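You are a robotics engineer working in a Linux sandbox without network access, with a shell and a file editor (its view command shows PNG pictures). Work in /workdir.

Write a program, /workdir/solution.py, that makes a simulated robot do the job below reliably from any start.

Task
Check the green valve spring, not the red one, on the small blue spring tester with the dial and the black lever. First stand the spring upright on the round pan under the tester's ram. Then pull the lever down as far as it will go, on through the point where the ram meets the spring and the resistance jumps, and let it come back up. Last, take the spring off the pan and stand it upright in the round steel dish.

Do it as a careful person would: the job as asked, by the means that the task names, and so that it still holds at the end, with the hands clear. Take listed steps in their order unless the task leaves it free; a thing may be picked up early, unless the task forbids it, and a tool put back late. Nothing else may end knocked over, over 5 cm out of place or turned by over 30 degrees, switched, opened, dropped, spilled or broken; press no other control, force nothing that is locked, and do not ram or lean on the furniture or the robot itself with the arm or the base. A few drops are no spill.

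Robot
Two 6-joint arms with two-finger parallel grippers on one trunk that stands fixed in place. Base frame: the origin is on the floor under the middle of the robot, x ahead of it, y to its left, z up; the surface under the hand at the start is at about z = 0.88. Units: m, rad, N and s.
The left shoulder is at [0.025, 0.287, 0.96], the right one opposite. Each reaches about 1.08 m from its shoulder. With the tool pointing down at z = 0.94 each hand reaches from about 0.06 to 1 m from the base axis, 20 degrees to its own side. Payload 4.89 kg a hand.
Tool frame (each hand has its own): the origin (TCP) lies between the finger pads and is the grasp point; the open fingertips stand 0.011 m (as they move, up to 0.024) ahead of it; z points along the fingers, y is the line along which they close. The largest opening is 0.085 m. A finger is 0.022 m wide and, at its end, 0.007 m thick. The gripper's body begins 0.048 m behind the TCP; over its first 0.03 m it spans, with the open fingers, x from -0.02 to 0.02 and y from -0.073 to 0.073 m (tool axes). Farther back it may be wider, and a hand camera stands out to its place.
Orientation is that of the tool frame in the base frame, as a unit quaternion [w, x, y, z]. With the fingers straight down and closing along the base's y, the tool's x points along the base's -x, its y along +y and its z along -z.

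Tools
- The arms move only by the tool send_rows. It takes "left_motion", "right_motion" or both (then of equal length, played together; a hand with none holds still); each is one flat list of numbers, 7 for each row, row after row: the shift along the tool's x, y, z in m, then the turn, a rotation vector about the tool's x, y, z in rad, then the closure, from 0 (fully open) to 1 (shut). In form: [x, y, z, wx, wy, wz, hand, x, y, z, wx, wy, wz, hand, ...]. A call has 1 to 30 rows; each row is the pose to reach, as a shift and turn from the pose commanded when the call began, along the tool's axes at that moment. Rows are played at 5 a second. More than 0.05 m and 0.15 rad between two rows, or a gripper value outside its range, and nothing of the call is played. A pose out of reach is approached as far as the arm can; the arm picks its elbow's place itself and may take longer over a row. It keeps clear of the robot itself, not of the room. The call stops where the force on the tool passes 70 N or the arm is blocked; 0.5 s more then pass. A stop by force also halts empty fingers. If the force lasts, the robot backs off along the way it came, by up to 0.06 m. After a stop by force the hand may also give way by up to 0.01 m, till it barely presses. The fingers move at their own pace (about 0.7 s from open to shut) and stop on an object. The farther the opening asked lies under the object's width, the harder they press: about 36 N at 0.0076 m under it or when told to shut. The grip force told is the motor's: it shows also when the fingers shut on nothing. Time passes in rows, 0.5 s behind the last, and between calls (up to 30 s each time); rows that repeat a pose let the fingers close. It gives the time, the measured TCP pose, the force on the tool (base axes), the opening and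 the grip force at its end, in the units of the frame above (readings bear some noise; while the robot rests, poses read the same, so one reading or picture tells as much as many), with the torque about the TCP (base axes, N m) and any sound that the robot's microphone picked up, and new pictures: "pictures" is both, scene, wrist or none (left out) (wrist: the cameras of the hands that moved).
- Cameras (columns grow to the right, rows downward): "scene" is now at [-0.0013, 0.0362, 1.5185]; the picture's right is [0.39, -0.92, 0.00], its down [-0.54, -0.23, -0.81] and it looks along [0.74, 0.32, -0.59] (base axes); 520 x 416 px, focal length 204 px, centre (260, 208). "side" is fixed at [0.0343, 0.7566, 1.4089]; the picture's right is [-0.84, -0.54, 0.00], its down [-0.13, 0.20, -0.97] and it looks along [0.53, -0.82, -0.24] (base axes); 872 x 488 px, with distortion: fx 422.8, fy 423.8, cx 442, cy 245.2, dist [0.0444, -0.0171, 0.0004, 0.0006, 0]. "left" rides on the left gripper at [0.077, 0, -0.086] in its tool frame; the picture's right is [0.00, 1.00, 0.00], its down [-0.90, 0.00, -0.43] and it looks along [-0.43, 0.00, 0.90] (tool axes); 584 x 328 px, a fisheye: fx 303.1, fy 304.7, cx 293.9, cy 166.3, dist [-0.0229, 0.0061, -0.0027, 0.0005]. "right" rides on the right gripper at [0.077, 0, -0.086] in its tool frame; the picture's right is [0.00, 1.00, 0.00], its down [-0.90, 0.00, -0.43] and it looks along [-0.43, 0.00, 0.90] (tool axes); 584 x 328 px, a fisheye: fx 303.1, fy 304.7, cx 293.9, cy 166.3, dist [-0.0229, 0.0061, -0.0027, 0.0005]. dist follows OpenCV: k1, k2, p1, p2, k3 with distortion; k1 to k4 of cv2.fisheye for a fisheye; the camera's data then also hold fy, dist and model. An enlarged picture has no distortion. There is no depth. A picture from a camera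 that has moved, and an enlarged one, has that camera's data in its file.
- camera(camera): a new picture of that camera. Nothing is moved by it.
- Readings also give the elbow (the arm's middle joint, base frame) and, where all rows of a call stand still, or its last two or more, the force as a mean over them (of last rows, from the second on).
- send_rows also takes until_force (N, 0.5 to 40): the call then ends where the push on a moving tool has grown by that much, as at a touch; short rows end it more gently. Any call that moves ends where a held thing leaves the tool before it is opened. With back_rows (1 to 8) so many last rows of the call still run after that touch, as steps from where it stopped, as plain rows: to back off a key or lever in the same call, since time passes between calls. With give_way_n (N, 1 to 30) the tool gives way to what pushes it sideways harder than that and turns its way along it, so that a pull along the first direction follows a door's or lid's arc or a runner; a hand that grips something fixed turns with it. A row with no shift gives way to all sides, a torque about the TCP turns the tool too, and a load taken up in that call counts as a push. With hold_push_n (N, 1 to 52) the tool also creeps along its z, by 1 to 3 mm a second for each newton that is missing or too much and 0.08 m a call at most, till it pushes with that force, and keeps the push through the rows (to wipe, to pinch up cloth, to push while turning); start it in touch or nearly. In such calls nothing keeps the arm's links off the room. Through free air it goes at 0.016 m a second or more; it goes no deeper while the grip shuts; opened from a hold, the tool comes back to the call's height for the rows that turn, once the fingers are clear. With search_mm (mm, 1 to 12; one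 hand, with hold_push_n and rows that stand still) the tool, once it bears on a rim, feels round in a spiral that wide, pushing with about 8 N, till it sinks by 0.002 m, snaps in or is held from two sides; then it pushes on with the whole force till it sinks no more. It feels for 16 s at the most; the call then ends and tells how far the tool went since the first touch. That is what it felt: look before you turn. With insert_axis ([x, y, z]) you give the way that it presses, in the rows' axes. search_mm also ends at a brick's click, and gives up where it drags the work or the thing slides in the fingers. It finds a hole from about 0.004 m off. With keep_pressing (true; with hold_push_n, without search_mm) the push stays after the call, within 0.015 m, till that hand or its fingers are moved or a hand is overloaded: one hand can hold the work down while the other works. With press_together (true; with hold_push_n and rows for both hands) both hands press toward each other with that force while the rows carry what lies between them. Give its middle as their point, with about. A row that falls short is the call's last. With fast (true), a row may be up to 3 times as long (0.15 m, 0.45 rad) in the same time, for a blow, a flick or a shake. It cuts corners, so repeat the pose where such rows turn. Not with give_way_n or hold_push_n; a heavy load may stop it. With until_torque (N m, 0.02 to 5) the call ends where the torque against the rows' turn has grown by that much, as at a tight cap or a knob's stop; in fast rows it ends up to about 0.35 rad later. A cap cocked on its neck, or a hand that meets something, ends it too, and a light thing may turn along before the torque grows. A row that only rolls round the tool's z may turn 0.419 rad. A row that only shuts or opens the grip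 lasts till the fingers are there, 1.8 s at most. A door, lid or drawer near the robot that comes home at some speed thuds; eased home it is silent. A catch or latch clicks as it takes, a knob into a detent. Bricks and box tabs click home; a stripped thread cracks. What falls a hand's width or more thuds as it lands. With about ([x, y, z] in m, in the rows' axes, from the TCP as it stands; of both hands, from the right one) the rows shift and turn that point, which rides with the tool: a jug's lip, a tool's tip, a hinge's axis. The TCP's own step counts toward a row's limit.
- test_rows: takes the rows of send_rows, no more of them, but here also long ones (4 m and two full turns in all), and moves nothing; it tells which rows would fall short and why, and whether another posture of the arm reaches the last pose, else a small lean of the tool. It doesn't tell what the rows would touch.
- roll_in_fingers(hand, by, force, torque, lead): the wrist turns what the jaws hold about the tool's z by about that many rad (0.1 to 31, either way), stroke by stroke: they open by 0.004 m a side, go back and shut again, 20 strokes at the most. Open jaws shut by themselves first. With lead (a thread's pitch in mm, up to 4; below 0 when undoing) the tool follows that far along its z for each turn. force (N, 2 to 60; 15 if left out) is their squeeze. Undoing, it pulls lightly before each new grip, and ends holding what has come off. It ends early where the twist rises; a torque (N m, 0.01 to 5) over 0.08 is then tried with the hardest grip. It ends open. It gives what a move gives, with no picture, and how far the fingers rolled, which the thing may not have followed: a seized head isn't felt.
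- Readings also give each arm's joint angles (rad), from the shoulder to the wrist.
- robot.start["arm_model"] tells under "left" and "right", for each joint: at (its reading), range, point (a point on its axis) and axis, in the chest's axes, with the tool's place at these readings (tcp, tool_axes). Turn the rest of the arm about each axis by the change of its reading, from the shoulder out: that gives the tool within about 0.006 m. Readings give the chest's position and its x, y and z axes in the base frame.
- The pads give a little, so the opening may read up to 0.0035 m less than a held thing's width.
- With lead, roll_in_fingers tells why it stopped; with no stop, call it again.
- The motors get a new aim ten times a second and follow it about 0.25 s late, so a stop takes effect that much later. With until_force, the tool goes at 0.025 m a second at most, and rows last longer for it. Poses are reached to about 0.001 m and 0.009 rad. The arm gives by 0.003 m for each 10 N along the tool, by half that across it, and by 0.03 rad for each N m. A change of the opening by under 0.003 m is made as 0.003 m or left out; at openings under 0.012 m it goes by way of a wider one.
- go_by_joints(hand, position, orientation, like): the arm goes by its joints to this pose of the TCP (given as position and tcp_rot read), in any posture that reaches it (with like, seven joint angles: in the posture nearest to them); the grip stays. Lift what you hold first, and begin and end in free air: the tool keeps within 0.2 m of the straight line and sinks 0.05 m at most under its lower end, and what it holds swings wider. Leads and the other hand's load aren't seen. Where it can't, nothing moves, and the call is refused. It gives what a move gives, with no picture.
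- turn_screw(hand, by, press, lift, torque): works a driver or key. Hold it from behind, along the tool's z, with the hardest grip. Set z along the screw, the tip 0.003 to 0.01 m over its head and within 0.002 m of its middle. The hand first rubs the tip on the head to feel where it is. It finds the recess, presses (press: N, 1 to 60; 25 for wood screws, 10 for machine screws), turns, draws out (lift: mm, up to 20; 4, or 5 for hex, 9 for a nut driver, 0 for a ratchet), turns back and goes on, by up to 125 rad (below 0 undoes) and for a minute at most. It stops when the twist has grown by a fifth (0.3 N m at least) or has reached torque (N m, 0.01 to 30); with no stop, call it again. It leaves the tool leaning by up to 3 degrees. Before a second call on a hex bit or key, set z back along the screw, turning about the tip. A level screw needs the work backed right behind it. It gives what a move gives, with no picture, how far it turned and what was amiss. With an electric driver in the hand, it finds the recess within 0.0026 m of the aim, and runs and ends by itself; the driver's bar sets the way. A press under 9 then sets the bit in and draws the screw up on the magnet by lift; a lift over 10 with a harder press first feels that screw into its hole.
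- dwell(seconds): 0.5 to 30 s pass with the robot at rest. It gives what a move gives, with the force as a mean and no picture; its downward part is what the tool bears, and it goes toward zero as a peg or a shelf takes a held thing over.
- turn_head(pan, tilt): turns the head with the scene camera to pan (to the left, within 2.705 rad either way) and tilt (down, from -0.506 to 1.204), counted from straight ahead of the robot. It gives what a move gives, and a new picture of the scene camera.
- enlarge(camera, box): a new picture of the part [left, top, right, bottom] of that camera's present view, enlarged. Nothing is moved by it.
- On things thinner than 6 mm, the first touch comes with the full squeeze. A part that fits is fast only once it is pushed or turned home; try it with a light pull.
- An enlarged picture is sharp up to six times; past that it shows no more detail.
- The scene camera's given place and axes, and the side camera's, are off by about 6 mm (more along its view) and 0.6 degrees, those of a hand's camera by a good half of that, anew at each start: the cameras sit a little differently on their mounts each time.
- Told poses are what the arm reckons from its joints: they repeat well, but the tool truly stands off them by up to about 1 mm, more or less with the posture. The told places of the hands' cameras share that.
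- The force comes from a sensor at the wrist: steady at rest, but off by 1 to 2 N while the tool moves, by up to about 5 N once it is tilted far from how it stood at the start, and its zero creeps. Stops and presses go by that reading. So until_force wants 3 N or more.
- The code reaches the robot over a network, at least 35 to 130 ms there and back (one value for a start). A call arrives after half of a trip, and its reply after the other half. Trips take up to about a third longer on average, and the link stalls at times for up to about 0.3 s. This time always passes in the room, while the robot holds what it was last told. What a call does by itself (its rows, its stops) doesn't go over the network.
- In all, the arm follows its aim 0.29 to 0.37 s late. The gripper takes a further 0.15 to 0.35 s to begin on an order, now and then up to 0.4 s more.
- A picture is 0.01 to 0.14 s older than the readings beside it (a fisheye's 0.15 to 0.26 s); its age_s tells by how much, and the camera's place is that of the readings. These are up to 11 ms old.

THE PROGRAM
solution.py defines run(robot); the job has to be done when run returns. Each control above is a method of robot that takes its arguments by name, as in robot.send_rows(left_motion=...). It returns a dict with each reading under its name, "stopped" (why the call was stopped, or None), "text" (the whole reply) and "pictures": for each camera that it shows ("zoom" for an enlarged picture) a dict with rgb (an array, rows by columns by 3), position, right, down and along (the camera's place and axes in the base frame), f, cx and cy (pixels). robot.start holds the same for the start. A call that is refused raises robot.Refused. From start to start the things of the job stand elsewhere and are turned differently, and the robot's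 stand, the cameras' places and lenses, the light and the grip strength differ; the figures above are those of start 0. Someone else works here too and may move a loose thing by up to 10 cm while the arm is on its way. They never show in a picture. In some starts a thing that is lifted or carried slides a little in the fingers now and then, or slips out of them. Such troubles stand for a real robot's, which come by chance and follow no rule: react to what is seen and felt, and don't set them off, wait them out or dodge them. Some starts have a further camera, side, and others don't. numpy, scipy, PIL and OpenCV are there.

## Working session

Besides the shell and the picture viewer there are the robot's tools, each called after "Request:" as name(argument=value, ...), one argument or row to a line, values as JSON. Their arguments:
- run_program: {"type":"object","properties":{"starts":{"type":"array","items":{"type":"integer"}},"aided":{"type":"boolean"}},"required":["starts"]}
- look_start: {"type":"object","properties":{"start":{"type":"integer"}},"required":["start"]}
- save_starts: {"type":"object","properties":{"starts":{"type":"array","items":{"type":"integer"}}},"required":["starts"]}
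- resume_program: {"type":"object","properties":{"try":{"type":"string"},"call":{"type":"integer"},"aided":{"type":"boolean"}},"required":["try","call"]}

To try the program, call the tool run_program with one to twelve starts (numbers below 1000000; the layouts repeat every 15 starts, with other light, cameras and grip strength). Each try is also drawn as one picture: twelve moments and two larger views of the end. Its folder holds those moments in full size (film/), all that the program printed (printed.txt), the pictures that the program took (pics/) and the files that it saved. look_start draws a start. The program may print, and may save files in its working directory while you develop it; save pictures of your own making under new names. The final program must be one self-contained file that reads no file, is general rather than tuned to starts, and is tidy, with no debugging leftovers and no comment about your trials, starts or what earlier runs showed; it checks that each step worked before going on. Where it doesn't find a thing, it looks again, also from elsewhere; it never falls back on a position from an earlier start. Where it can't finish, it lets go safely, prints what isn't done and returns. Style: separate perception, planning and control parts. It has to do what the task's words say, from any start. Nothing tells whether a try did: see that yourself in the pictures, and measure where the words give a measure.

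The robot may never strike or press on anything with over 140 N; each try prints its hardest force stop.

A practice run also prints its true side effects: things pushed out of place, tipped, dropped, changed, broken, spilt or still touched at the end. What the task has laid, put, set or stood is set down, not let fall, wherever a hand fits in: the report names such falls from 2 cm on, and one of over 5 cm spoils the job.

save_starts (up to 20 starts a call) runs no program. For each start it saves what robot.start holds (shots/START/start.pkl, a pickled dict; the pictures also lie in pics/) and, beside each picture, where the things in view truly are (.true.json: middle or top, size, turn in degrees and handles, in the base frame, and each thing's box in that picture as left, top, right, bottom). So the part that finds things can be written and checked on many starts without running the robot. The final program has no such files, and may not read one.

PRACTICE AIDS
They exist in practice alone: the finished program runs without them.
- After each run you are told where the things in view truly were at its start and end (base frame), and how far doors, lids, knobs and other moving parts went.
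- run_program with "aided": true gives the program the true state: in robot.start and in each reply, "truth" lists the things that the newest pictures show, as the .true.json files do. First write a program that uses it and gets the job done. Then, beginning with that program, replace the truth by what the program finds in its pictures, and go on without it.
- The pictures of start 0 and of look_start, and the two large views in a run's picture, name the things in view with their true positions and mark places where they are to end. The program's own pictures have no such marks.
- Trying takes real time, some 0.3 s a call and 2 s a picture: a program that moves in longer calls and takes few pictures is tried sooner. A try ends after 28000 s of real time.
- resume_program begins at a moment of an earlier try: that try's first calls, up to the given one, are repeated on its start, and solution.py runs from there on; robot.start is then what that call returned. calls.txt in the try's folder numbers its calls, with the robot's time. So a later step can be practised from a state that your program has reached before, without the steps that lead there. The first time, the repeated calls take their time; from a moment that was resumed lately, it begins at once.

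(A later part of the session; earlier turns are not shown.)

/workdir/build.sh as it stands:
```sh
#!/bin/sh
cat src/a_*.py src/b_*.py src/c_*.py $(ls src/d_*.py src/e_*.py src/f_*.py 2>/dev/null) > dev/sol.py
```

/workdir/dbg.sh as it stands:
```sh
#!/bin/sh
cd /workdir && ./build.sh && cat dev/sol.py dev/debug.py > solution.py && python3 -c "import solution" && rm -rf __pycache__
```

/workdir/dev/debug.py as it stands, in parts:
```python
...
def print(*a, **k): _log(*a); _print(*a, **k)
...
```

View /workdir/runs/023_start132/film.png

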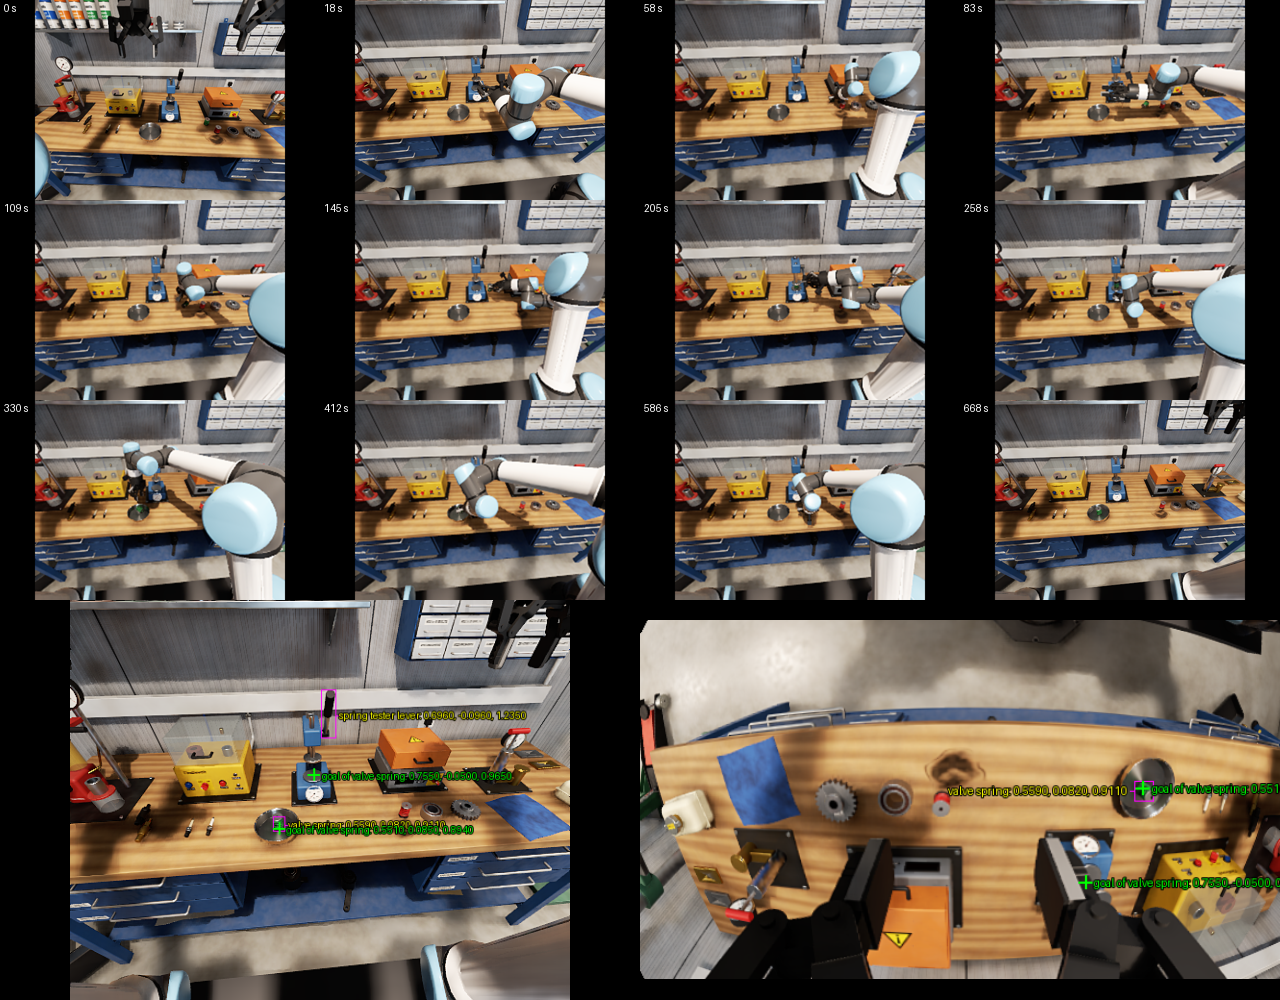

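```bash
cd /workdir; cat dev/debug.py; grep -n "^\[13[0-9]\|^\[16[5-9]\|^\[17[01]\|^\[ 3[5-9]" runs/023_start132/log.txt | cut -c1-420; ls runs/023_start132/pics | sed -n 1,200p | tr '\n' ' '
```

```text
# ---- dev-only tracing ----
import pickle as _pk, time as _time, traceback as _tb
np.set_printoptions(precision=4, suppress=True, linewidth=170)
_S = dict(views=[], truth={}, job=None, n=0)
def _log(*a):
    j = _S['job']
    with open('log.txt', 'a') as f: _print('[%3d %5.1f]' % (_S['n'], j.hand.readings['clock'] if j else 0), *a, file=f)
_print = print
def print(*a, **k): _log(*a); _print(*a, **k)
def _wrap(cls, name, after=None, before=None):
    f = getattr(cls, name)
    def g(self, *a, **k):
        if before: before(self, *a, **k)
        t = _time.process_time(); r = f(self, *a, **k)
        if after: after(self, r, _time.process_time() - t, *a, **k)
        return r
    setattr(cls, name, g)
class _Robot:
    def __init__(s, r): s._r = r; s.start = r.start; s.Refused = r.Refused
    def __getattr__(s, n):
        f = getattr(s._r, n)
        def g(**k):
            _S['n'] += 1; rep = f(**k)
            if rep.get('pictures'): _S['last_truth'] = rep.get('truth')
            if rep.get('stopped'): _log('STOP', rep['stopped'][:90])
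            return rep
        return g
def _view_after(self, v, t, camera, box, **hand):
    v.n = _S['n']; v.truth = _S.get('last_truth') or []; j = _S['job']
    _S['views'].append(dict(n=v.n, camera=camera, wide=box is None, rgb=cv2.imencode('.png', v.rgb)[1], told=v.told, focal=v.focal, centre=v.centre, fisheye=v.fisheye, truth=v.truth, tool=j.hand.pose, opening=j.hand.opening, held=j.held, mount=self.mounts[camera].copy(), tester=j.world and j.world.tester, dish=j.world and j.world.dish, arms=[(a.centres, a.radii) for a in v.arms]))
_wrap(Eyes, '_view', _view_after)
def _err(v, name, p, key):
    c = [(p - np.array(t[key])) * 1e3 for t in getattr(v, 'truth', []) if t['name'] == name]
    return min(c, key=np.linalg.norm).round(1) if c else p.round(3)
_upd = World.update
def _update(self, v, holding=False):
    d, r = self.dish, self.reds; ok = _upd(self, v, holding)
    _log(' see#%d' % getattr(v, 'n', -1), v.camera, 'G', (_err(v, 'valve spring', apply(self.green, [.017 * Z])[0], 'centre'), round(float(self.green[2, 2]))) if ok else '-',
         'R', _err(v, 'valve spring', apply(self.reds[-1], [.017 * Z])[0], 'centre') if self.reds is not r else '-', 'D', _err(v, 'parts dish', self.dish + .014 * Z, 'top') if self.dish is not d else '-' if self.dish_sure else 'UNSURE')
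    return ok
World.update = _update
def _way(w): 
    if w is None: return None
    f = w.poses[-1]; return 'at %s z %s y %s open %.0f worth %.1f q5 %.1f' % (f[:3, 3].round(3), f[:3, 2].round(2), f[:3, 1].round(2), w.opening * 1e3, w.worth * 1e3, w.angles[4])
_wrap(Planner, 'next_transfer', lambda s, r, t, *a: _log('transfer %.1fs' % t, r and (_way(r.pick), r.direct)))
_wrap(Planner, 'way_to_unload', lambda s, r, t, *a: _log('unload %.1fs' % t, _way(r)))
_wrap(Planner, 'way_to_lever', lambda s, r, t, *a: _log('lever %.1fs' % t, _way(r)))
_wrap(Planner, 'travel', lambda s, r, t, goal, *a: _log('travel %.1fs' % t, goal.round(2), r and (len(r[0]), round(float(r[1].min()), 3))))
def _survey(s, r, t):
    tr = [x for v in s.views for x in getattr(v, 'truth', []) if x['name'] == 'spring tester pan']; T = s.world.tester
    _log('survey', r, s.hand.name, 'tester', ((T[:3, 3] - [*tr[0]['top'][:2], .88]) * 1e3).round(1) if tr else T[:3, 3], 'yaw %.2f' % (np.arctan2(T[1, 0], T[0, 0]) / DEG), 'mount', s.eyes.mounts[s.hand.name])
_wrap(Job, 'survey', _survey)
def _held(s): 
    h = s.held; tr = [(apply(inverse(s.hand.pose), [t['centre']])[0] * 1e3).round(1) for t in _S.get('last_truth') or [] if t['name'] == 'valve spring']
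    return 'c %s pitch %.1f' % ((apply(h, [.017 * Z])[0] * 1e3).round(1), np.arctan2(-h[2, 2], h[0, 2]) / DEG) + ' true %s' % tr[:1]
_wrap(Job, 'grip_stays', lambda s, r, t: _log('grip', r, _held(s), 'w', s.hand.opening))
_wrap(Hand, 'feel', lambda s, r, t, goal, **k: _log('feel', r, 'left %.1f' % ((s.pose[2, 3] - goal[2, 3]) * 1e3), 'F', s.force, 'T', s._reading('torque')))
_wrap(Hand, 'clasp', lambda s, r, t, w: _log('clasp', r, s.opening, s._reading('finger_force'), 'F', s.force))
_wrap(LeverStroke, 'turn_to', lambda s, r, t, *a: _log('  aim %.1f is %.1f' % (s.aim / DEG, s.angle / DEG), s.load.round(1), 'T', s.hand._reading('torque'), s.hand.opening))
_fl = find_lever
def find_lever(*a):
    r = _fl(*a); _log('lever at', r and round(r / DEG, 1)); return r
_fm = fit_hand_mount
def fit_hand_mount(*a):
    r = _fm(*a); _log('pads', r[0][:3] * 1e3, round(r[1], 2)); return r
_fo = find_spring_by_outline
def find_spring_by_outline(*a):
    r = _fo(*a); _log('by outline', r is not None); return r
_fh = find_held_spring
def find_held_spring(*a):
    r = _fh(*a)
    if r is None: _log('HELD NOT SEEN')
    return r
_mv = Hand.play
def _move(s, poses, *a, **k):
    goal = poses[-1] if len(poses) else None
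    try: _mv(s, poses, *a, **k)
    except Setback: _log('move miss', difference(s.pose, goal), s.force, s.angles, ''); raise
Hand.play = _move
_init = Job.__init__
def _job(self, robot): _init(self, robot); _S['job'] = self
Job.__init__ = _job
_run = run
def run(robot):
    try: _run(_Robot(robot))
    except Exception: _tb.print_exc(file=__import__('sys').stdout)
    finally:
        _pk.dump(_S['views'], open('views.pkl', 'wb')); _log('END')
25:[ 35  63.0]  see#35 right G - R - D -
26:[ 35  63.0] HELD NOT SEEN
27:[ 35  63.0] grip True c [-6.9  0.  14.7] pitch 50.1 true [] w 0.0341
28:[ 35  63.0] unload 0.3s at [ 0.593 -0.232  0.915] z [ 0.6   0.22 -0.77] y [ 0.34 -0.94  0.  ] open 56 worth 16.4 q5 -1.3
29:[ 35  63.0] travel 0.1s [-0.04  0.12  1.76 -0.6  -1.33 -0.3 ] (14, 0.058)
30:[ 36  63.0] STOP stopped in row 4 (right hand): the held thing left the tool; the commanded pose is now the
31:[ 36  65.8] move miss (array([-0.0002, -0.0004,  0.0003]), array([0.0025, 0.0004, 0.0003])) [0.  0.3 1. ] [-0.035  0.124  1.754 -0.604 -1.332 -0.302] 
32:[ 37  68.6] Setback: stopped in row 4 (right hand): the held thing left the tool; the commanded pose is now the measured one
33:[ 39  70.8]  see#39 right G (array([ 0.611, -0.25 ,  0.9  ]), 0) R [ 0.583 -0.378  0.9  ] D -
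34:[ 39  70.8] travel 0.1s [ 0.11 -0.09  1.97 -0.4  -1.65  0.07] (47, 0.068)
102:[131 284.8]  see#131 right G - R - D -
103:[131 284.8] grip True c [-12.5   0.   12.7] pitch 19.9 true [] w 0.0343
104:[131 284.8] unload 0.4s at [0.554 0.087 0.929] z [ 0.47  0.81 -0.34] y [ 0.87 -0.5   0.  ] open 56 worth 11.9 q5 -0.9
105:[131 284.8] travel 0.1s [ 0.33  0.28  1.8   0.06 -0.9  -0.29] (34, 0.043)
106:[133 288.8]  see#133 right G - R - D -
107:[133 288.8] grip False c [-19.9   0.   18.7] pitch 22.5 true [] w 0.0341
108:[133 288.8] unload 0.4s at [0.553 0.085 0.939] z [ 0.46  0.8  -0.38] y [ 0.87 -0.5   0.  ] open 56 worth 20.3 q5 -0.9
109:[133 288.8] travel 0.1s [ 0.33  0.28  1.75 -0.05 -0.92 -0.32] (5, 0.048)
110:[134 288.8] STOP stopped in row 1 (right hand): the held thing left the tool; the commanded pose is now the
111:[134 292.5] move miss (array([ 0.0004,  0.0004, -0.    ]), array([ 0.0002,  0.0049, -0.0017])) [1.4 0.2 0.9] [ 0.332  0.276  1.747 -0.056 -0.922 -0.323] 
112:[135 294.1] Setback: stopped in row 1 (right hand): the held thing left the tool; the commanded pose is now the measured one
113:[137 296.0]  see#137 right G (array([0.597, 0.07 , 0.914]), 0) R - D -
114:[137 296.0] travel 0.1s [ 0.66  0.28  1.53 -0.48 -1.75  0.15] (57, 0.061)
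115:[139 301.6]  see#139 right G (array([0.591, 0.071, 0.914]), 0) R - D [0.549 0.084 0.896]
116:[139 301.6] transfer 1.7s ('at [0.574 0.088 0.93 ] z [-0.  0. -1.] y [0.71 0.7  0.  ] open 44 worth 4.2 q5 1.6', False)
130:[165 384.4]  see#165 right G (array([0.573, 0.067, 0.914]), 0) R - D -
131:[166 389.0] clasp True 0.0359 23.3 F [ 0.3  0.1 -0.3]
132:[168 390.0] STOP stopped in row 7 (right hand): the held thing left the tool; the commanded pose is now the
133:[168 392.0] move miss (array([-0.0003, -0.0003,  0.0002]), array([-0.0025,  0.0013, -0.    ])) [ 0.1  0.2 -1. ] [ 0.579  0.559  1.246  1.806  1.578 -0.075] 
134:[168 392.0] Setback: stopped in row 7 (right hand): the held thing left the tool; the commanded pose is now the measured one
135:[171 396.1]  see#171 right G (array([0.571, 0.072, 0.914]), 0) R - D [0.551 0.085 0.896]
136:[171 396.1] travel 0.1s [ 0.69  0.26  1.55 -0.48 -1.77  0.17] (145, 0.019)
000_left.json 000_left.png 000_right.json 000_right.png 000_scene.json 000_scene.png 000_side.json 000_side.png 001_scene.json 001_scene.png 002_zoom.json 002_zoom.png 003_zoom.json 003_zoom.png 010_zoom.json 010_zoom.png 011_right.json 011_right.png 012_scene.json 012_scene.png 014_zoom.json 014_zoom.png 015_right.json 015_right.png 016_scene.json 016_scene.png 018_zoom.json 018_zoom.png 019_right.json 019_right.png 020_scene.json 020_scene.png 022_zoom.json 022_zoom.png 023_right.json 023_right.png 024_scene.json 024_scene.png 028_zoom.json 028_zoom.png 031_zoom.json 031_zoom.png 034_zoom.json 034_zoom.png 041_zoom.json 041_zoom.png 046_zoom.json 046_zoom.png 049_zoom.json 049_zoom.png 055_zoom.json 055_zoom.png 058_zoom.json 058_zoom.png 062_zoom.json 062_zoom.png 068_zoom.json 068_zoom.png 071_zoom.json 071_zoom.png 075_zoom.json 075_zoom.png 081_zoom.json 081_zoom.png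 085_zoom.json 085_zoom.png 087_zoom.json 087_zoom.png 090_zoom.json 090_zoom.png 098_zoom.json 098_zoom.png 143_zoom.json 143_zoom.png 144_zoom.json 144_zoom.png 148_zoom.json 148_zoom.png 150_zoom.json 150_zoom.png 154_zoom.json 154_zoom.png 159_zoom.json 159_zoom.png 162_zoom.json 162_zoom.png 166_zoom.json 166_zoom.png 168_zoom.json 168_zoom.png 175_zoom.json 175_zoom.png 179_zoom.json 179_zoom.png 181_zoom.json 181_zoom.png 189_zoom.json 189_zoom.png 193_zoom.json 193_zoom.png 195_zoom.json 195_zoom.png 198_zoom.json 198_zoom.png 205_zoom.json 205_zoom.png 211_zoom.json 211_zoom.png 216_zoom.json 216_zoom.png 220_zoom.json 220_zoom.png 223_zoom.json 223_zoom.png 225_zoom.json 225_zoom.png 229_zoom.json 229_zoom.png 234_zoom.json 234_zoom.png 240_zoom.json 240_zoom.png 242_zoom.json 242_zoom.png 251_zoom.json 251_zoom.png 256_zoom.json 256_zoom.png 260_zoom.json 260_zoom.png 262_zoom.json 262_zoom.png 266_zoom.json 266_zoom.png 271_zoom.json 271_zoom.png 273_zoom.json 273_zoom.png 275_zoom.json 275_zoom.png 278_zoom.json 278_zoom.png 284_zoom.json 284_zoom.png 286_zoom.json 286_zoom.png 288_zoom.json 288_zoom.png 291_zoom.json 291_zoom.png 297_zoom.json 297_zoom.png 300_zoom.json 300_zoom.png 302_zoom.json 302_zoom.png 304_zoom.json 304_zoom.png 314_zoom.json 314_zoom.png 
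```

```bash
cd /workdir; cat > solution.py <<'EOF'
def run(robot):
    s = robot.start
    print(s.get("stopped"), s["right_gripper_width"], s["right_finger_force"], s["right_position"], s["right_ft_force"])
    r = robot.camera(camera="right")
    print([t for t in r.get("truth", []) if t["name"] == "valve spring"])
    r = robot.dwell(seconds=1)
    print(r["right_gripper_width"])
    r = robot.camera(camera="scene")
EOF
```

```text
(no output)
```

Request:
resume_program(
  try="023_start132",
  call=134,
  aided=true,
)

```text
start 132: the program ran to its end; ended at 294 s after 3 calls; force stops 0; side effects: valve spring tipped; valve spring was dropped, not set down; valve spring was let fall 5 cm into its place; picture: runs/024_start132/film.png
truly, at the start (base frame, m): valve spring middle [0.668, -0.323, 0.897], turned 83.0 degrees; spring tester pan top [0.755, -0.05, 0.965], turned -90.0 degrees; spring tester lever middle [0.696, -0.096, 1.235], turned to -0.0 degrees (shut 0.0, open 75.0); parts dish top [0.551, 0.085, 0.894], turned 27.0 degrees
truly, at the end (base frame, m): valve spring middle [0.576, 0.071, 0.911], turned 134.0 degrees; spring tester pan top [0.755, -0.05, 0.965], turned -90.0 degrees; spring tester lever middle [0.696, -0.096, 1.235], turned to -0.0 degrees (shut 0.0, open 75.0); parts dish top [0.551, 0.085, 0.894], turned 27.0 degrees; steel parts dish middle [0.551, 0.085, 0.901], turned 27.0 degrees; first spring retainer middle [0.595, 0.089, 0.911], slid to -0.0 (shut 0.0, open 0.016); spring tester ram middle [0.755, -0.05, 1.09], slid to 0.0 (shut 0.0, open 0.04); spare spark plug middle [0.591, 0.32, 0.888], turned -90.0 degrees; spark test button middle [0.745, 0.295, 0.955], slid to -0.0 (shut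 0.0, open 0.004); sooty spark plug middle [0.591, 0.39, 0.888], turned -90.0 degrees; spark plug tester switch middle [0.737, 0.36, 0.95], turned to 0.0 degrees (shut 0.0, open 90.0); second spring retainer middle [0.59, -0.373, 0.923], slid to -0.0 (shut 0.0, open 0.016); valve spring middle [0.59, -0.373, 0.897], turned -90.0 degrees; spark plug tester hood middle [0.845, 0.33, 1.101], turned to -0.0 degrees (shut 0.0, open 100.0); plug cleaning button middle [0.745, 0.42, 0.955], slid to -0.0 (shut 0.0, open 0.004)
truly, parts that move: spring tester lever turns from 0 (shut) to 75 (open) degrees: -0 at the start, -0 to 75 on the way, -0 at the end; spring tester ram slides from 0 (shut) to 40 (open) mm: 0 at the start, 0 to 40 on the way, 0 at the end; first spring retainer slides from 0 (shut) to 16 (open) mm: -0 at the start, -0 to 16 on the way, -0 at the end; second spring retainer slides from 0 (shut) to 16 (open) mm: -0 at the start, -0 to -0 on the way, -0 at the end; bearing heater lid turns from 0 (shut) to 100 (open) degrees: -0 at the start, -0 to -0 on the way, -0 at the end; bearing heater switch turns from 0 (shut) to 90 (open) degrees: 0 at the start, 0 to 0 on the way, 0 at the end; spark test button slides from 0 (shut) to 4 (open) mm: -0 at the start, -0 to -0 on the way, -0 at the end; spark plug tester hood turns from 0 (shut) to 100 (open) degrees: -0 at the start, -0 to -0 on the way, -0 at the end
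stopped in row 1 (right hand): the held thing left the tool; the commanded pose is now the measured one 0.0237 0.0 [0.5247, 0.0371, 1.0166] [1.4, 0.2, 0.9]
[{'name': 'valve spring', 'centre': [0.578, 0.069, 0.912], 'size': [0.036, 0.034, 0.034], 'yaw': 134.0, 'tilt': 90, 'foot_top_z': [0.888, 0.936]}, {'name': 'valve spring', 'centre': [0.59, -0.373, 0.897], 'size': [0.036, 0.034, 0.034], 'yaw': -90.0, 'tilt': 0, 'foot_top_z': [0.88, 0.914]}]
0.0
```

```bash
cd /workdir; ./dbg.sh >/dev/null 2>&1; for s in 138; do grep -v "aim\|travel" runs/023_start$s/log.txt | cut -c1-170 | tail -n +12; done
```

```text
[ 22  23.5] transfer 1.1s ('at [ 0.73  -0.225  0.916] z [ 0.88  0.32 -0.34] y [ 0.34 -0.94  0.  ] open 56 worth 13.4 q5 -1.2', True)
[ 25  45.4]  see#25 right G (array([ 0.737, -0.222,  0.899]), 1) R - D -
[ 27  49.0]  see#27 right G (array([ 0.739, -0.221,  0.899]), 1) R - D -
[ 30  54.8]  see#30 right G (array([ 0.739, -0.221,  0.899]), 1) R - D -
[ 31  58.0] clasp True 0.0348 29.4 F [ 1.   0.4 -0.8]
[ 33  60.0] STOP stopped in row 4 (right hand): the held thing left the tool; the commanded pose is now the
[ 33  61.5] move miss (array([-0.0007, -0.0003, -0.0004]), array([-0.0055, -0.0002,  0.001 ])) [ 1.1  0.1 -1.4] [-0.065  0.309  1.822  0.18  -1.18  -0.15 ] 
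[ 33  61.5] Setback: stopped in row 4 (right hand): the held thing left the tool; the commanded pose is now the measured one
[ 36  64.7]  see#36 right G (array([ 0.749, -0.254,  0.9  ]), 0) R - D -
[ 38  69.9]  see#38 right G (array([ 0.75 , -0.252,  0.9  ]), 0) R [ 0.748 -0.31   0.899] D -
[ 38  69.9] transfer 1.8s ('at [ 0.754 -0.246  0.913] z [ 0.  0. -1.] y [-0.79  0.62 -0.  ] open 56 worth 5.8 q5 1.6', False)
[ 44  89.0]  see#44 right G (array([ 0.753, -0.254,  0.9  ]), 0) R [ 0.751 -0.309  0.899] D -
[ 46  94.3]  see#46 right G (array([ 0.753, -0.253,  0.9  ]), 0) R [ 0.751 -0.309  0.899] D -
[ 49 100.5]  see#49 right G (array([ 0.753, -0.253,  0.9  ]), 0) R [ 0.751 -0.309  0.899] D -
[ 50 105.1] clasp True 0.0356 29.6 F [ 0.2 -0.1  0.6]
[ 54 110.2]  see#54 right G - R [ 0.75  -0.309  0.899] D -
[ 54 110.2] grip True c [ 6.3  0.  13. ] pitch -179.7 true [] w 0.0356
[ 54 110.2] unload 0.0s at [ 0.615 -0.301  0.913] z [-0.  0. -1.] y [-0.87 -0.5   0.  ] open 56 worth 15.6 q5 1.6
[ 55 110.2] STOP stopped in row 12 (right hand): the held thing left the tool; the commanded pose is now th
[ 55 114.2] move miss (array([ 0.0005, -0.    , -0.0005]), array([-0.0094,  0.0025, -0.    ])) [0.3 0.6 0.2] [-0.031  0.175  1.679  1.857  1.56  -2.126] 
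[ 56 116.8] Setback: stopped in row 12 (right hand): the held thing left the tool; the commanded pose is now the measured one
[ 58 118.6]  see#58 right G - R [ 0.75  -0.309  0.899] D -
[ 59 118.6]  see#59 right G - R [ 0.75  -0.309  0.899] D -
[ 60 118.6]  see#60 scene G (array([ 0.53 , -0.495,  0.899]), 1) R [ 0.747 -0.312  0.899] D [0.543 0.028 0.896]
[ 60 118.6] transfer 1.4s ('at [ 0.527 -0.501  0.908] z [ 0.46  0.8  -0.39] y [ 0.87 -0.5   0.  ] open 56 worth 7.9 q5 0.7', True)
[ 64 138.2]  see#64 right G (array([ 0.524, -0.488,  0.9  ]), 0) R [ 0.705 -0.358  0.9  ] D -
[ 64 138.2] transfer 0.6s ('at [ 0.511 -0.487  0.913] z [ 0.36 -0.01 -0.93] y [0.02 1.   0.  ] open 56 worth 8.4 q5 1.4', True)
[ 67 148.7]  see#67 right G (array([ 0.523, -0.487,  0.9  ]), 0) R [ 0.76  -0.329  0.9  ] D -
[ 69 154.0]  see#69 right G (array([ 0.524, -0.486,  0.9  ]), 0) R - D -
[ 72 161.4]  see#72 right G (array([ 0.52 , -0.488,  0.9  ]), 0) R - D -
[ 73 165.1] clasp True 0.036 29.4 F [ 0.1 -0.3  0.2]
[ 77 170.0]  see#77 right G - R [ 0.755 -0.309  0.899] D -
[ 77 170.0] grip True c [-4.3  0.  16.6] pitch 21.2 true [] w 0.036
[ 77 170.0] unload 0.2s at [ 0.746 -0.111  0.994] z [ 0.6   0.72 -0.36] y [ 0.77 -0.64  0.  ] open 56 worth 8.7 q5 0.6
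[ 78 170.0] STOP stopped in row 19 (right hand): the held thing left the tool; the commanded pose is now th
[ 78 175.9] move miss (array([ 0.0772, -0.0431,  0.0601]), array([0.1166, 0.3025, 0.7248])) [ 0.3 -0.4 -0.1] [-0.298  0.22   2.182  3.133  0.853  1.658] 
[ 79 178.5] Setback: stopped in row 19 (right hand): the held thing left the tool; the commanded pose is now the measured one
[ 81 180.6]  see#81 right G (array([ 0.774, -0.327,  0.9  ]), 0) R [ 0.779 -0.281  0.899] D -
[ 85 192.3]  see#85 right G (array([ 0.775, -0.326,  0.9  ]), 0) R [ 0.779 -0.279  0.899] D -
[ 85 192.3] transfer 8.5s None
[107 230.2] pads [-2.0685 -0.3772  1.3637] 0.87
[107 230.2]  see#95 scene G - R - D [0.541 0.034 0.896]
[107 230.2]  see#99 scene G - R - D [0.542 0.032 0.896]
[107 230.2]  see#103 scene G - R - D [0.544 0.028 0.896]
[107 230.2]  see#107 scene G - R - D [0.541 0.032 0.896]
[107 230.2]  see#94 left G (array([ 0.747, -0.311,  0.9  ]), 0) R [ 0.777 -0.281  0.899] D -
[107 230.2]  see#98 left G (array([ 0.772, -0.311,  0.9  ]), 0) R [ 0.777 -0.28   0.899] D -
[107 230.2]  see#102 left G (array([ 0.777, -0.313,  0.9  ]), 0) R [ 0.776 -0.279  0.899] D [0.544 0.03  0.896]
[107 230.2]  see#106 left G (array([ 0.775, -0.312,  0.9  ]), 0) R [ 0.777 -0.281  0.899] D -
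[107 230.2] survey True left tester [ 0.7546 -0.1006  0.8818] yaw -0.39 mount [-0.002  -0.0002  0.0008 -0.0021 -0.0004  0.001 ]
[108 230.2]  see#108 left G (array([ 0.775, -0.313,  0.9  ]), 0) R [ 0.777 -0.28   0.899] D -
[110 257.2]  see#110 left G (array([ 0.768, -0.305,  0.9  ]), 0) R [ 0.777 -0.28   0.899] D -
[110 257.2] transfer 2.5s None
[116 277.4]  see#116 right G (array([ 0.777, -0.327,  0.9  ]), 0) R [ 0.781 -0.281  0.899] D [0.551 0.028 0.896]
[121 292.2]  see#121 right G (array([ 0.774, -0.326,  0.9  ]), 0) R [ 0.778 -0.28   0.899] D -
[121 292.2] transfer 8.0s None
[126 315.6]  see#126 left G - R - D [0.549 0.029 0.896]
[127 315.6]  see#127 left G - R [ 0.781 -0.284  0.899] D [0.549 0.03  0.896]
[128 315.6]  see#128 scene G (array([ 0.766, -0.301,  0.9  ]), 0) R [ 0.774 -0.282  0.899] D [0.542 0.028 0.896]
[133 335.6]  see#133 left G (array([ 0.769, -0.305,  0.9  ]), 0) R [ 0.778 -0.281  0.899] D -
[133 335.6] transfer 2.3s None
[138 354.4]  see#138 right G (array([ 0.776, -0.326,  0.9  ]), 0) R [ 0.78  -0.281  0.899] D [0.549 0.029 0.896]
[143 369.2]  see#143 right G (array([ 0.775, -0.326,  0.9  ]), 0) R [ 0.779 -0.28   0.899] D -
[143 369.2] transfer 2.0s ('at [ 0.783 -0.326  0.921] z [ 0.14 -0.31 -0.94] y [-0.91 -0.4  -0.  ] open 58 worth 2.5 q5 1.9', False)
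[150 394.4]  see#150 right G (array([ 0.776, -0.323,  0.9  ]), 0) R [ 0.78  -0.279  0.899] D -
[152 399.9]  see#152 right G (array([ 0.778, -0.324,  0.9  ]), 0) R [ 0.78  -0.279  0.899] D -
[155 405.9]  see#155 right G (array([ 0.778, -0.324,  0.9  ]), 0) R - D -
[156 411.8] clasp True 0.0376 29.5 F [0.1 0.1 2.5]
[160 416.9]  see#160 right G - R [ 0.777 -0.273  0.913] D -
[160 416.9] grip True c [-10.8   7.2  18.9] pitch -0.0 true [] w 0.0376
[160 416.9] unload 0.3s at [ 0.59  -0.278  0.921] z [-0.3   0.17 -0.94] y [ 0.5   0.87 -0.  ] open 70 worth 19.0 q5 1.4
[163 425.3]  see#163 right G - R - D -
[163 425.3] grip True c [-10.8   7.2  18.9] pitch -0.0 true [] w 0.0376
[165 427.3]  see#165 right G - R - D -
[165 427.3] grip True c [-10.8   7.2  18.9] pitch -0.0 true [] w 0.0376
[168 431.2] STOP stopped in row 18 (right hand): the force on the tool changed by as much as was asked; the
[168 435.4] feel True left 37.1 F [-0.4 -0.1  1.7] T [-0.04 -0.07 -0.01]
[174 443.2]  see#174 right G (array([ 0.604, -0.265,  0.9  ]), 0) R - D -
[178 454.2]  see#178 right G (array([ 0.595, -0.262,  0.9  ]), 0) R [ 0.775 -0.278  0.899] D -
[178 454.2] transfer 0.5s ('at [ 0.59  -0.274  0.913] z [ 0.15  0.32 -0.93] y [-0.9   0.43  0.  ] open 56 worth 3.3 q5 1.2', True)
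[184 470.9]  see#184 right G (array([ 0.6  , -0.267,  0.9  ]), 0) R [ 0.781 -0.277  0.899] D -
[184 470.9] transfer 0.4s ('at [ 0.593 -0.279  0.913] z [ 0.18  0.31 -0.93] y [-0.87  0.5   0.  ] open 56 worth 10.8 q5 1.2', True)
[186 475.4]  see#186 right G (array([ 0.6  , -0.267,  0.9  ]), 0) R [ 0.779 -0.277  0.899] D -
[188 482.0]  see#188 right G (array([ 0.599, -0.267,  0.9  ]), 0) R [ 0.783 -0.291  0.9  ] D -
[191 488.4]  see#191 right G (array([ 0.6  , -0.269,  0.9  ]), 0) R - D -
[192 492.4] clasp True 0.036 30.0 F [-0.4  0.2  0.5]
[196 497.3]  see#196 right G - R [ 0.778 -0.276  0.899] D -
[196 497.3] grip True c [-5.6  0.  16.6] pitch 20.9 true [] w 0.036
[196 497.3] unload 0.2s at [ 0.746 -0.111  0.995] z [ 0.61  0.71 -0.36] y [ 0.76 -0.65  0.  ] open 56 worth 10.2 q5 0.6
[199 508.3]  see#199 right G - R [0.774 0.447 0.9  ] D -
[199 508.3] grip True c [-8.2  0.  19.3] pitch 21.0 true [] w 0.036
[201 514.5]  see#201 right G - R - D -
[201 514.5] grip False c [-9.8  0.  22.8] pitch 22.4 true [] w 0.036
[202 517.5] unload 0.2s at [ 0.743 -0.114  1.001] z [ 0.6   0.7  -0.38] y [ 0.76 -0.65  0.  ] open 56 worth 13.2 q5 0.6
[204 518.6]  see#204 right G - R - D -
[204 518.6] grip True c [-9.8  0.  22.6] pitch 21.5 true [] w 0.036
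[206 523.6]  see#206 right G - R [0.751 0.483 0.899] D -
[206 523.6] grip True c [-9.6  0.  22.1] pitch 21.6 true [] w 0.036
[208 529.2] STOP stopped in row 8 (right hand): the force on the tool changed by as much as was asked; the 
[208 531.3] feel True left 34.2 F [0.5 0.  0.4] T [ 0.08 -0.02  0.01]
[213 537.8]  see#213 right G (array([ 0.754, -0.103,  0.984]), 1) R - D -
[213 537.8] lever 1.0s at [ 0.669 -0.148  1.277] z [-0.12  0.79 -0.61] y [0.71 0.5  0.5 ] open 56 worth 33.4 q5 0.7
[218 556.9] clasp True 0.0252 29.6 F [-5.3 -3.5  2. ]
[252 617.3] lever at 0.3
[253 617.3]  see#253 right G (array([ 0.752, -0.103,  0.984]), 1) R - D -
[253 617.3] transfer 2.0s ('at [ 0.745 -0.105  1.001] z [ 0.88  0.32 -0.34] y [ 0.34 -0.94  0.  ] open 56 worth 8.7 q5 -1.4', True)
[256 626.0]  see#256 right G (array([ 0.753, -0.102,  0.984]), 1) R [ 0.776 -0.281  0.899] D -
[258 633.3]  see#258 right G (array([ 0.754, -0.102,  0.984]), 1) R - D -
[261 640.3]  see#261 right G (array([ 0.755, -0.101,  0.984]), 1) R - D -
[262 644.5] clasp True 0.0356 30.1 F [-0.4 -0.3 -1. ]
[266 649.9]  see#266 right G - R [ 0.777 -0.277  0.899] D -
[266 649.9] grip True c [-14.1   0.   12.6] pitch 20.5 true [] w 0.0356
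[266 649.9] unload 0.6s at [0.551 0.034 0.93 ] z [ 0.47  0.81 -0.35] y [ 0.87 -0.5   0.  ] open 56 worth 14.0 q5 -0.8
[268 655.1]  see#268 right G - R [0.787 0.38  0.9  ] D -
[268 655.1] grip True c [-15.5   0.   16.3] pitch 20.5 true [] w 0.0352
[270 658.5]  see#270 right G - R - D -
[270 658.5] grip True c [-16.1   0.   16.4] pitch 20.2 true [] w 0.0352
[273 664.5] STOP stopped in row 21 (right hand): the force on the tool changed by as much as was asked; the
[273 669.2] feel True left 34.8 F [-0.3 -0.3  0. ] T [-0.03 -0.02 -0.08]
[279 676.5]  see#279 right G (array([0.554, 0.039, 0.913]), 1) R - D -
[282 686.3] Done: the spring was tested and stands in the dish.
[282 686.3] END
```

```bash
cd /workdir; for s in 137; do grep -v "aim\|travel" runs/023_start$s/log.txt | cut -c1-170 | tail -n +12; done
```

```text
[ 22  24.3] transfer 1.1s ('at [ 0.568 -0.132  0.908] z [ 0.71  0.59 -0.39] y [ 0.64 -0.77  0.  ] open 56 worth 10.5 q5 -0.9', True)
[ 25  43.1]  see#25 right G (array([ 0.574, -0.129,  0.899]), 1) R - D [0.591 0.013 0.896]
[ 27  47.0]  see#27 right G (array([ 0.574, -0.129,  0.899]), 1) R - D -
[ 30  53.0]  see#30 right G (array([ 0.574, -0.129,  0.899]), 1) R - D -
[ 31  57.4] clasp True 0.0355 27.6 F [-0.9  2.1 -3.5]
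[ 35  62.5]  see#35 right G - R - D [0.591 0.013 0.896]
[ 35  62.5] grip True c [-7.   0.  12.9] pitch 21.2 true [] w 0.0355
[ 35  62.5] unload 0.2s at [ 0.748 -0.056  0.995] z [ 0.72  0.59 -0.36] y [ 0.64 -0.77  0.  ] open 56 worth 10.5 q5 -1.0
[ 37  66.6]  see#37 right G - R - D -
[ 37  66.6] grip True c [-5.3  0.  11.5] pitch 22.6 true [] w 0.0355
[ 39  70.2]  see#39 right G - R - D -
[ 39  70.2] grip True c [-5.4  0.  10.6] pitch 22.0 true [] w 0.0355
[ 41  73.8] STOP stopped in row 9 (right hand): the force on the tool changed by as much as was asked; the 
[ 41  76.1] feel True left 33.0 F [-0.6  2.4 -3.4] T [ 0.19 -0.4  -0.23]
[ 46  83.1]  see#46 right G (array([ 0.755, -0.052,  0.984]), 1) R - D -
[ 46  83.1] lever 1.0s at [ 0.669 -0.097  1.277] z [-0.12  0.79 -0.61] y [0.71 0.49 0.5 ] open 56 worth 36.2 q5 0.7
[ 52 104.2] clasp True 0.0253 27.4 F [-4.2 -5.5 -0.5]
[ 86 166.9] lever at 0.8
[ 87 166.9]  see#87 right G (array([ 0.751, -0.051,  0.984]), 1) R - D -
[ 87 166.9] transfer 1.7s ('at [ 0.744 -0.053  1.001] z [ 0.93  0.16 -0.34] y [ 0.17 -0.98  0.  ] open 56 worth 10.5 q5 -1.8', True)
[ 90 176.1]  see#90 right G (array([ 0.754, -0.052,  0.984]), 1) R - D -
[ 92 183.6]  see#92 right G (array([ 0.755, -0.051,  0.984]), 1) R - D -
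[ 95 191.7]  see#95 right G (array([ 0.708, -0.054,  0.982]), 0) R - D -
[ 98 198.5] transfer 2.3s ('at [ 0.706 -0.055  0.994] z [ 0.55  0.16 -0.82] y [-0.27  0.96 -0.  ] open 56 worth 2.4 q5 1.6', False)
[102 211.8]  see#102 right G (array([ 0.756, -0.053,  0.984]), 1) R - D -
[102 211.8] transfer 2.0s ('at [ 0.751 -0.061  0.999] z [ 0.46  0.79 -0.41] y [ 0.87 -0.5   0.  ] open 56 worth 5.8 q5 0.6', True)
[105 225.3]  see#105 right G (array([ 0.756, -0.052,  0.984]), 1) R [0.76  0.447 0.9  ] D -
[107 234.7]  see#107 right G (array([ 0.755, -0.052,  0.984]), 1) R - D -
[110 246.5]  see#110 right G (array([ 0.757, -0.079,  0.984]), 1) R [0.743 0.494 0.9  ] D -
[113 257.8] transfer 2.6s ('at [ 0.753 -0.087  0.999] z [ 0.46  0.79 -0.41] y [ 0.87 -0.5   0.  ] open 56 worth 15.9 q5 0.6', True)
[115 261.4]  see#115 right G (array([ 0.755, -0.053,  0.984]), 1) R - D -
[115 261.4] transfer 2.0s ('at [ 0.751 -0.061  0.999] z [ 0.46  0.79 -0.41] y [ 0.87 -0.5   0.  ] open 56 worth 8.5 q5 0.6', True)
[117 270.6]  see#117 right G (array([ 0.755, -0.053,  0.984]), 1) R - D -
[119 277.7]  see#119 right G (array([ 0.756, -0.052,  0.984]), 1) R - D -
[122 284.8]  see#122 right G (array([ 0.758, -0.082,  0.984]), 1) R - D -
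[125 295.4] transfer 2.7s ('at [ 0.753 -0.09   0.999] z [ 0.46  0.79 -0.41] y [ 0.87 -0.5   0.  ] open 56 worth 15.8 q5 0.6', True)
[127 299.6]  see#127 right G (array([ 0.755, -0.052,  0.984]), 1) R - D -
[127 299.6] transfer 2.0s ('at [ 0.751 -0.06   0.999] z [ 0.46  0.79 -0.41] y [ 0.87 -0.5   0.  ] open 56 worth 7.9 q5 0.6', True)
[129 308.6]  see#129 right G (array([ 0.755, -0.052,  0.984]), 1) R - D -
[131 318.2]  see#131 right G (array([ 0.754, -0.052,  0.984]), 1) R - D -
[134 329.1]  see#134 right G (array([ 0.758, -0.079,  0.984]), 1) R - D -
[137 339.8] transfer 2.7s ('at [ 0.753 -0.087  0.999] z [ 0.46  0.79 -0.41] y [ 0.87 -0.5   0.  ] open 56 worth 15.7 q5 0.6', True)
[139 343.4]  see#139 right G (array([ 0.755, -0.053,  0.984]), 1) R - D -
[139 343.4] transfer 1.9s ('at [ 0.751 -0.061  0.999] z [ 0.46  0.79 -0.41] y [ 0.87 -0.5   0.  ] open 56 worth 8.2 q5 0.6', True)
[141 352.7]  see#141 right G (array([ 0.755, -0.053,  0.984]), 1) R - D -
[143 359.8]  see#143 right G (array([ 0.756, -0.053,  0.984]), 1) R - D -
[146 366.6]  see#146 right G (array([ 0.759, -0.08 ,  0.984]), 1) R - D -
[149 376.7] transfer 2.4s ('at [ 0.754 -0.088  0.999] z [ 0.46  0.79 -0.41] y [ 0.87 -0.5   0.  ] open 56 worth 15.8 q5 0.6', True)
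[151 380.7]  see#151 right G (array([ 0.755, -0.052,  0.984]), 1) R - D -
[151 380.7] transfer 2.2s ('at [ 0.751 -0.06   0.999] z [ 0.46  0.79 -0.41] y [ 0.87 -0.5   0.  ] open 56 worth 7.9 q5 0.6', True)
[153 389.7]  see#153 right G (array([ 0.755, -0.052,  0.984]), 1) R - D -
[155 398.8]  see#155 right G (array([ 0.754, -0.052,  0.984]), 1) R - D -
[158 410.4]  see#158 right G (array([ 0.732, -0.053,  0.985]), 0) R [0.756 0.486 0.9  ] D -
[161 420.1] transfer 3.2s ('at [ 0.728 -0.069  1.002] z [ 0.62  0.7  -0.34] y [-0.75  0.66 -0.  ] open 70 worth 15.2 q5 0.7', False)
[165 432.9]  see#165 right G - R - D -
[165 432.9] by outline False
[167 436.5]  see#167 right G - R - D -
[167 436.5] by outline False
[170 441.6]  see#170 right G - R - D -
[170 441.6] by outline False
[171 445.0] clasp False 0.0 21.7 F [-0.1  2.  -4.3]
[171 445.0] Setback: the fingers did not close on the spring
[176 452.7]  see#176 right G - R - D -
[177 452.7]  see#177 right G - R - D -
[178 452.7]  see#178 scene G (array([ 0.754, -0.037,  0.984]), 1) R - D [0.59  0.015 0.896]
[178 452.7] transfer 1.7s ('at [ 0.745 -0.035  0.999] z [ 0.9  -0.16 -0.41] y [-0.17 -0.98  0.  ] open 56 worth 4.8 q5 2.3', True)
[182 469.5]  see#182 right G (array([ 0.757, -0.037,  0.984]), 1) R - D -
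[184 475.6]  see#184 right G (array([ 0.758, -0.037,  0.984]), 1) R - D -
[187 483.7]  see#187 right G (array([ 0.744, -0.048,  0.985]), 0) R - D -
[190 491.8] transfer 4.9s ('at [ 0.725 -0.047  0.999] z [ 0.93  0.33 -0.17] y [ 0.33 -0.94 -0.  ] open 70 worth 7.7 q5 -1.6', False)
[197 516.9]  see#197 right G (array([ 0.757, -0.038,  0.984]), 1) R - D -
[197 516.9] transfer 5.7s ('at [ 0.75  -0.039  0.993] z [ 0.91  0.16 -0.39] y [ 0.17 -0.98  0.  ] open 56 worth 9.5 q5 -1.8', False)
[200 528.3]  see#200 right G (array([ 0.756, -0.037,  0.984]), 1) R - D -
[202 535.5]  see#202 right G (array([ 0.756, -0.036,  0.984]), 1) R - D -
[205 543.2]  see#205 right G (array([ 0.745, -0.039,  0.984]), 1) R - D -
[208 550.6] transfer 2.0s ('at [ 0.736 -0.039  0.999] z [ 0.91 -0.   -0.41] y [-0. -1.  0.] open 56 worth 15.5 q5 -2.1', True)
[210 553.7]  see#210 right G (array([ 0.755, -0.037,  0.984]), 1) R - D -
[212 561.2]  see#212 right G (array([ 0.757, -0.037,  0.984]), 1) R - D -
[215 569.1]  see#215 right G (array([ 0.756, -0.036,  0.984]), 1) R - D -
[216 576.2] clasp True 0.0355 27.5 F [-1.4  4.8 -4.3]
[220 581.3]  see#220 right G - R - D -
[220 581.3] grip False c [-6.7  0.  27.4] pitch 22.8 true [] w 0.0355
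[220 581.3] unload 0.3s at [0.58  0.011 0.93 ] z [ 0.91  0.16 -0.39] y [ 0.17 -0.98  0.  ] open 56 worth 11.4 q5 -2.1
[222 584.4]  see#222 right G - R - D [0.589 0.014 0.896]
[222 584.4] grip True c [-6.2  0.  26.6] pitch 23.9 true [] w 0.0355
[224 587.2]  see#224 right G - R - D -
[224 587.2] grip True c [-6.5  0.  27.7] pitch 24.6 true [] w 0.0355
[227 592.2] STOP stopped in row 22 (right hand): the force on the tool changed by as much as was asked; the
[227 597.3] feel True left 33.2 F [-2.3  4.2 -5. ] T [-0.11 -0.77 -0.48]
[233 605.0]  see#233 right G (array([0.601, 0.016, 0.913]), 1) R - D -
[236 616.1] Done: the spring was tested and stands in the dish.
[236 616.1] END
```

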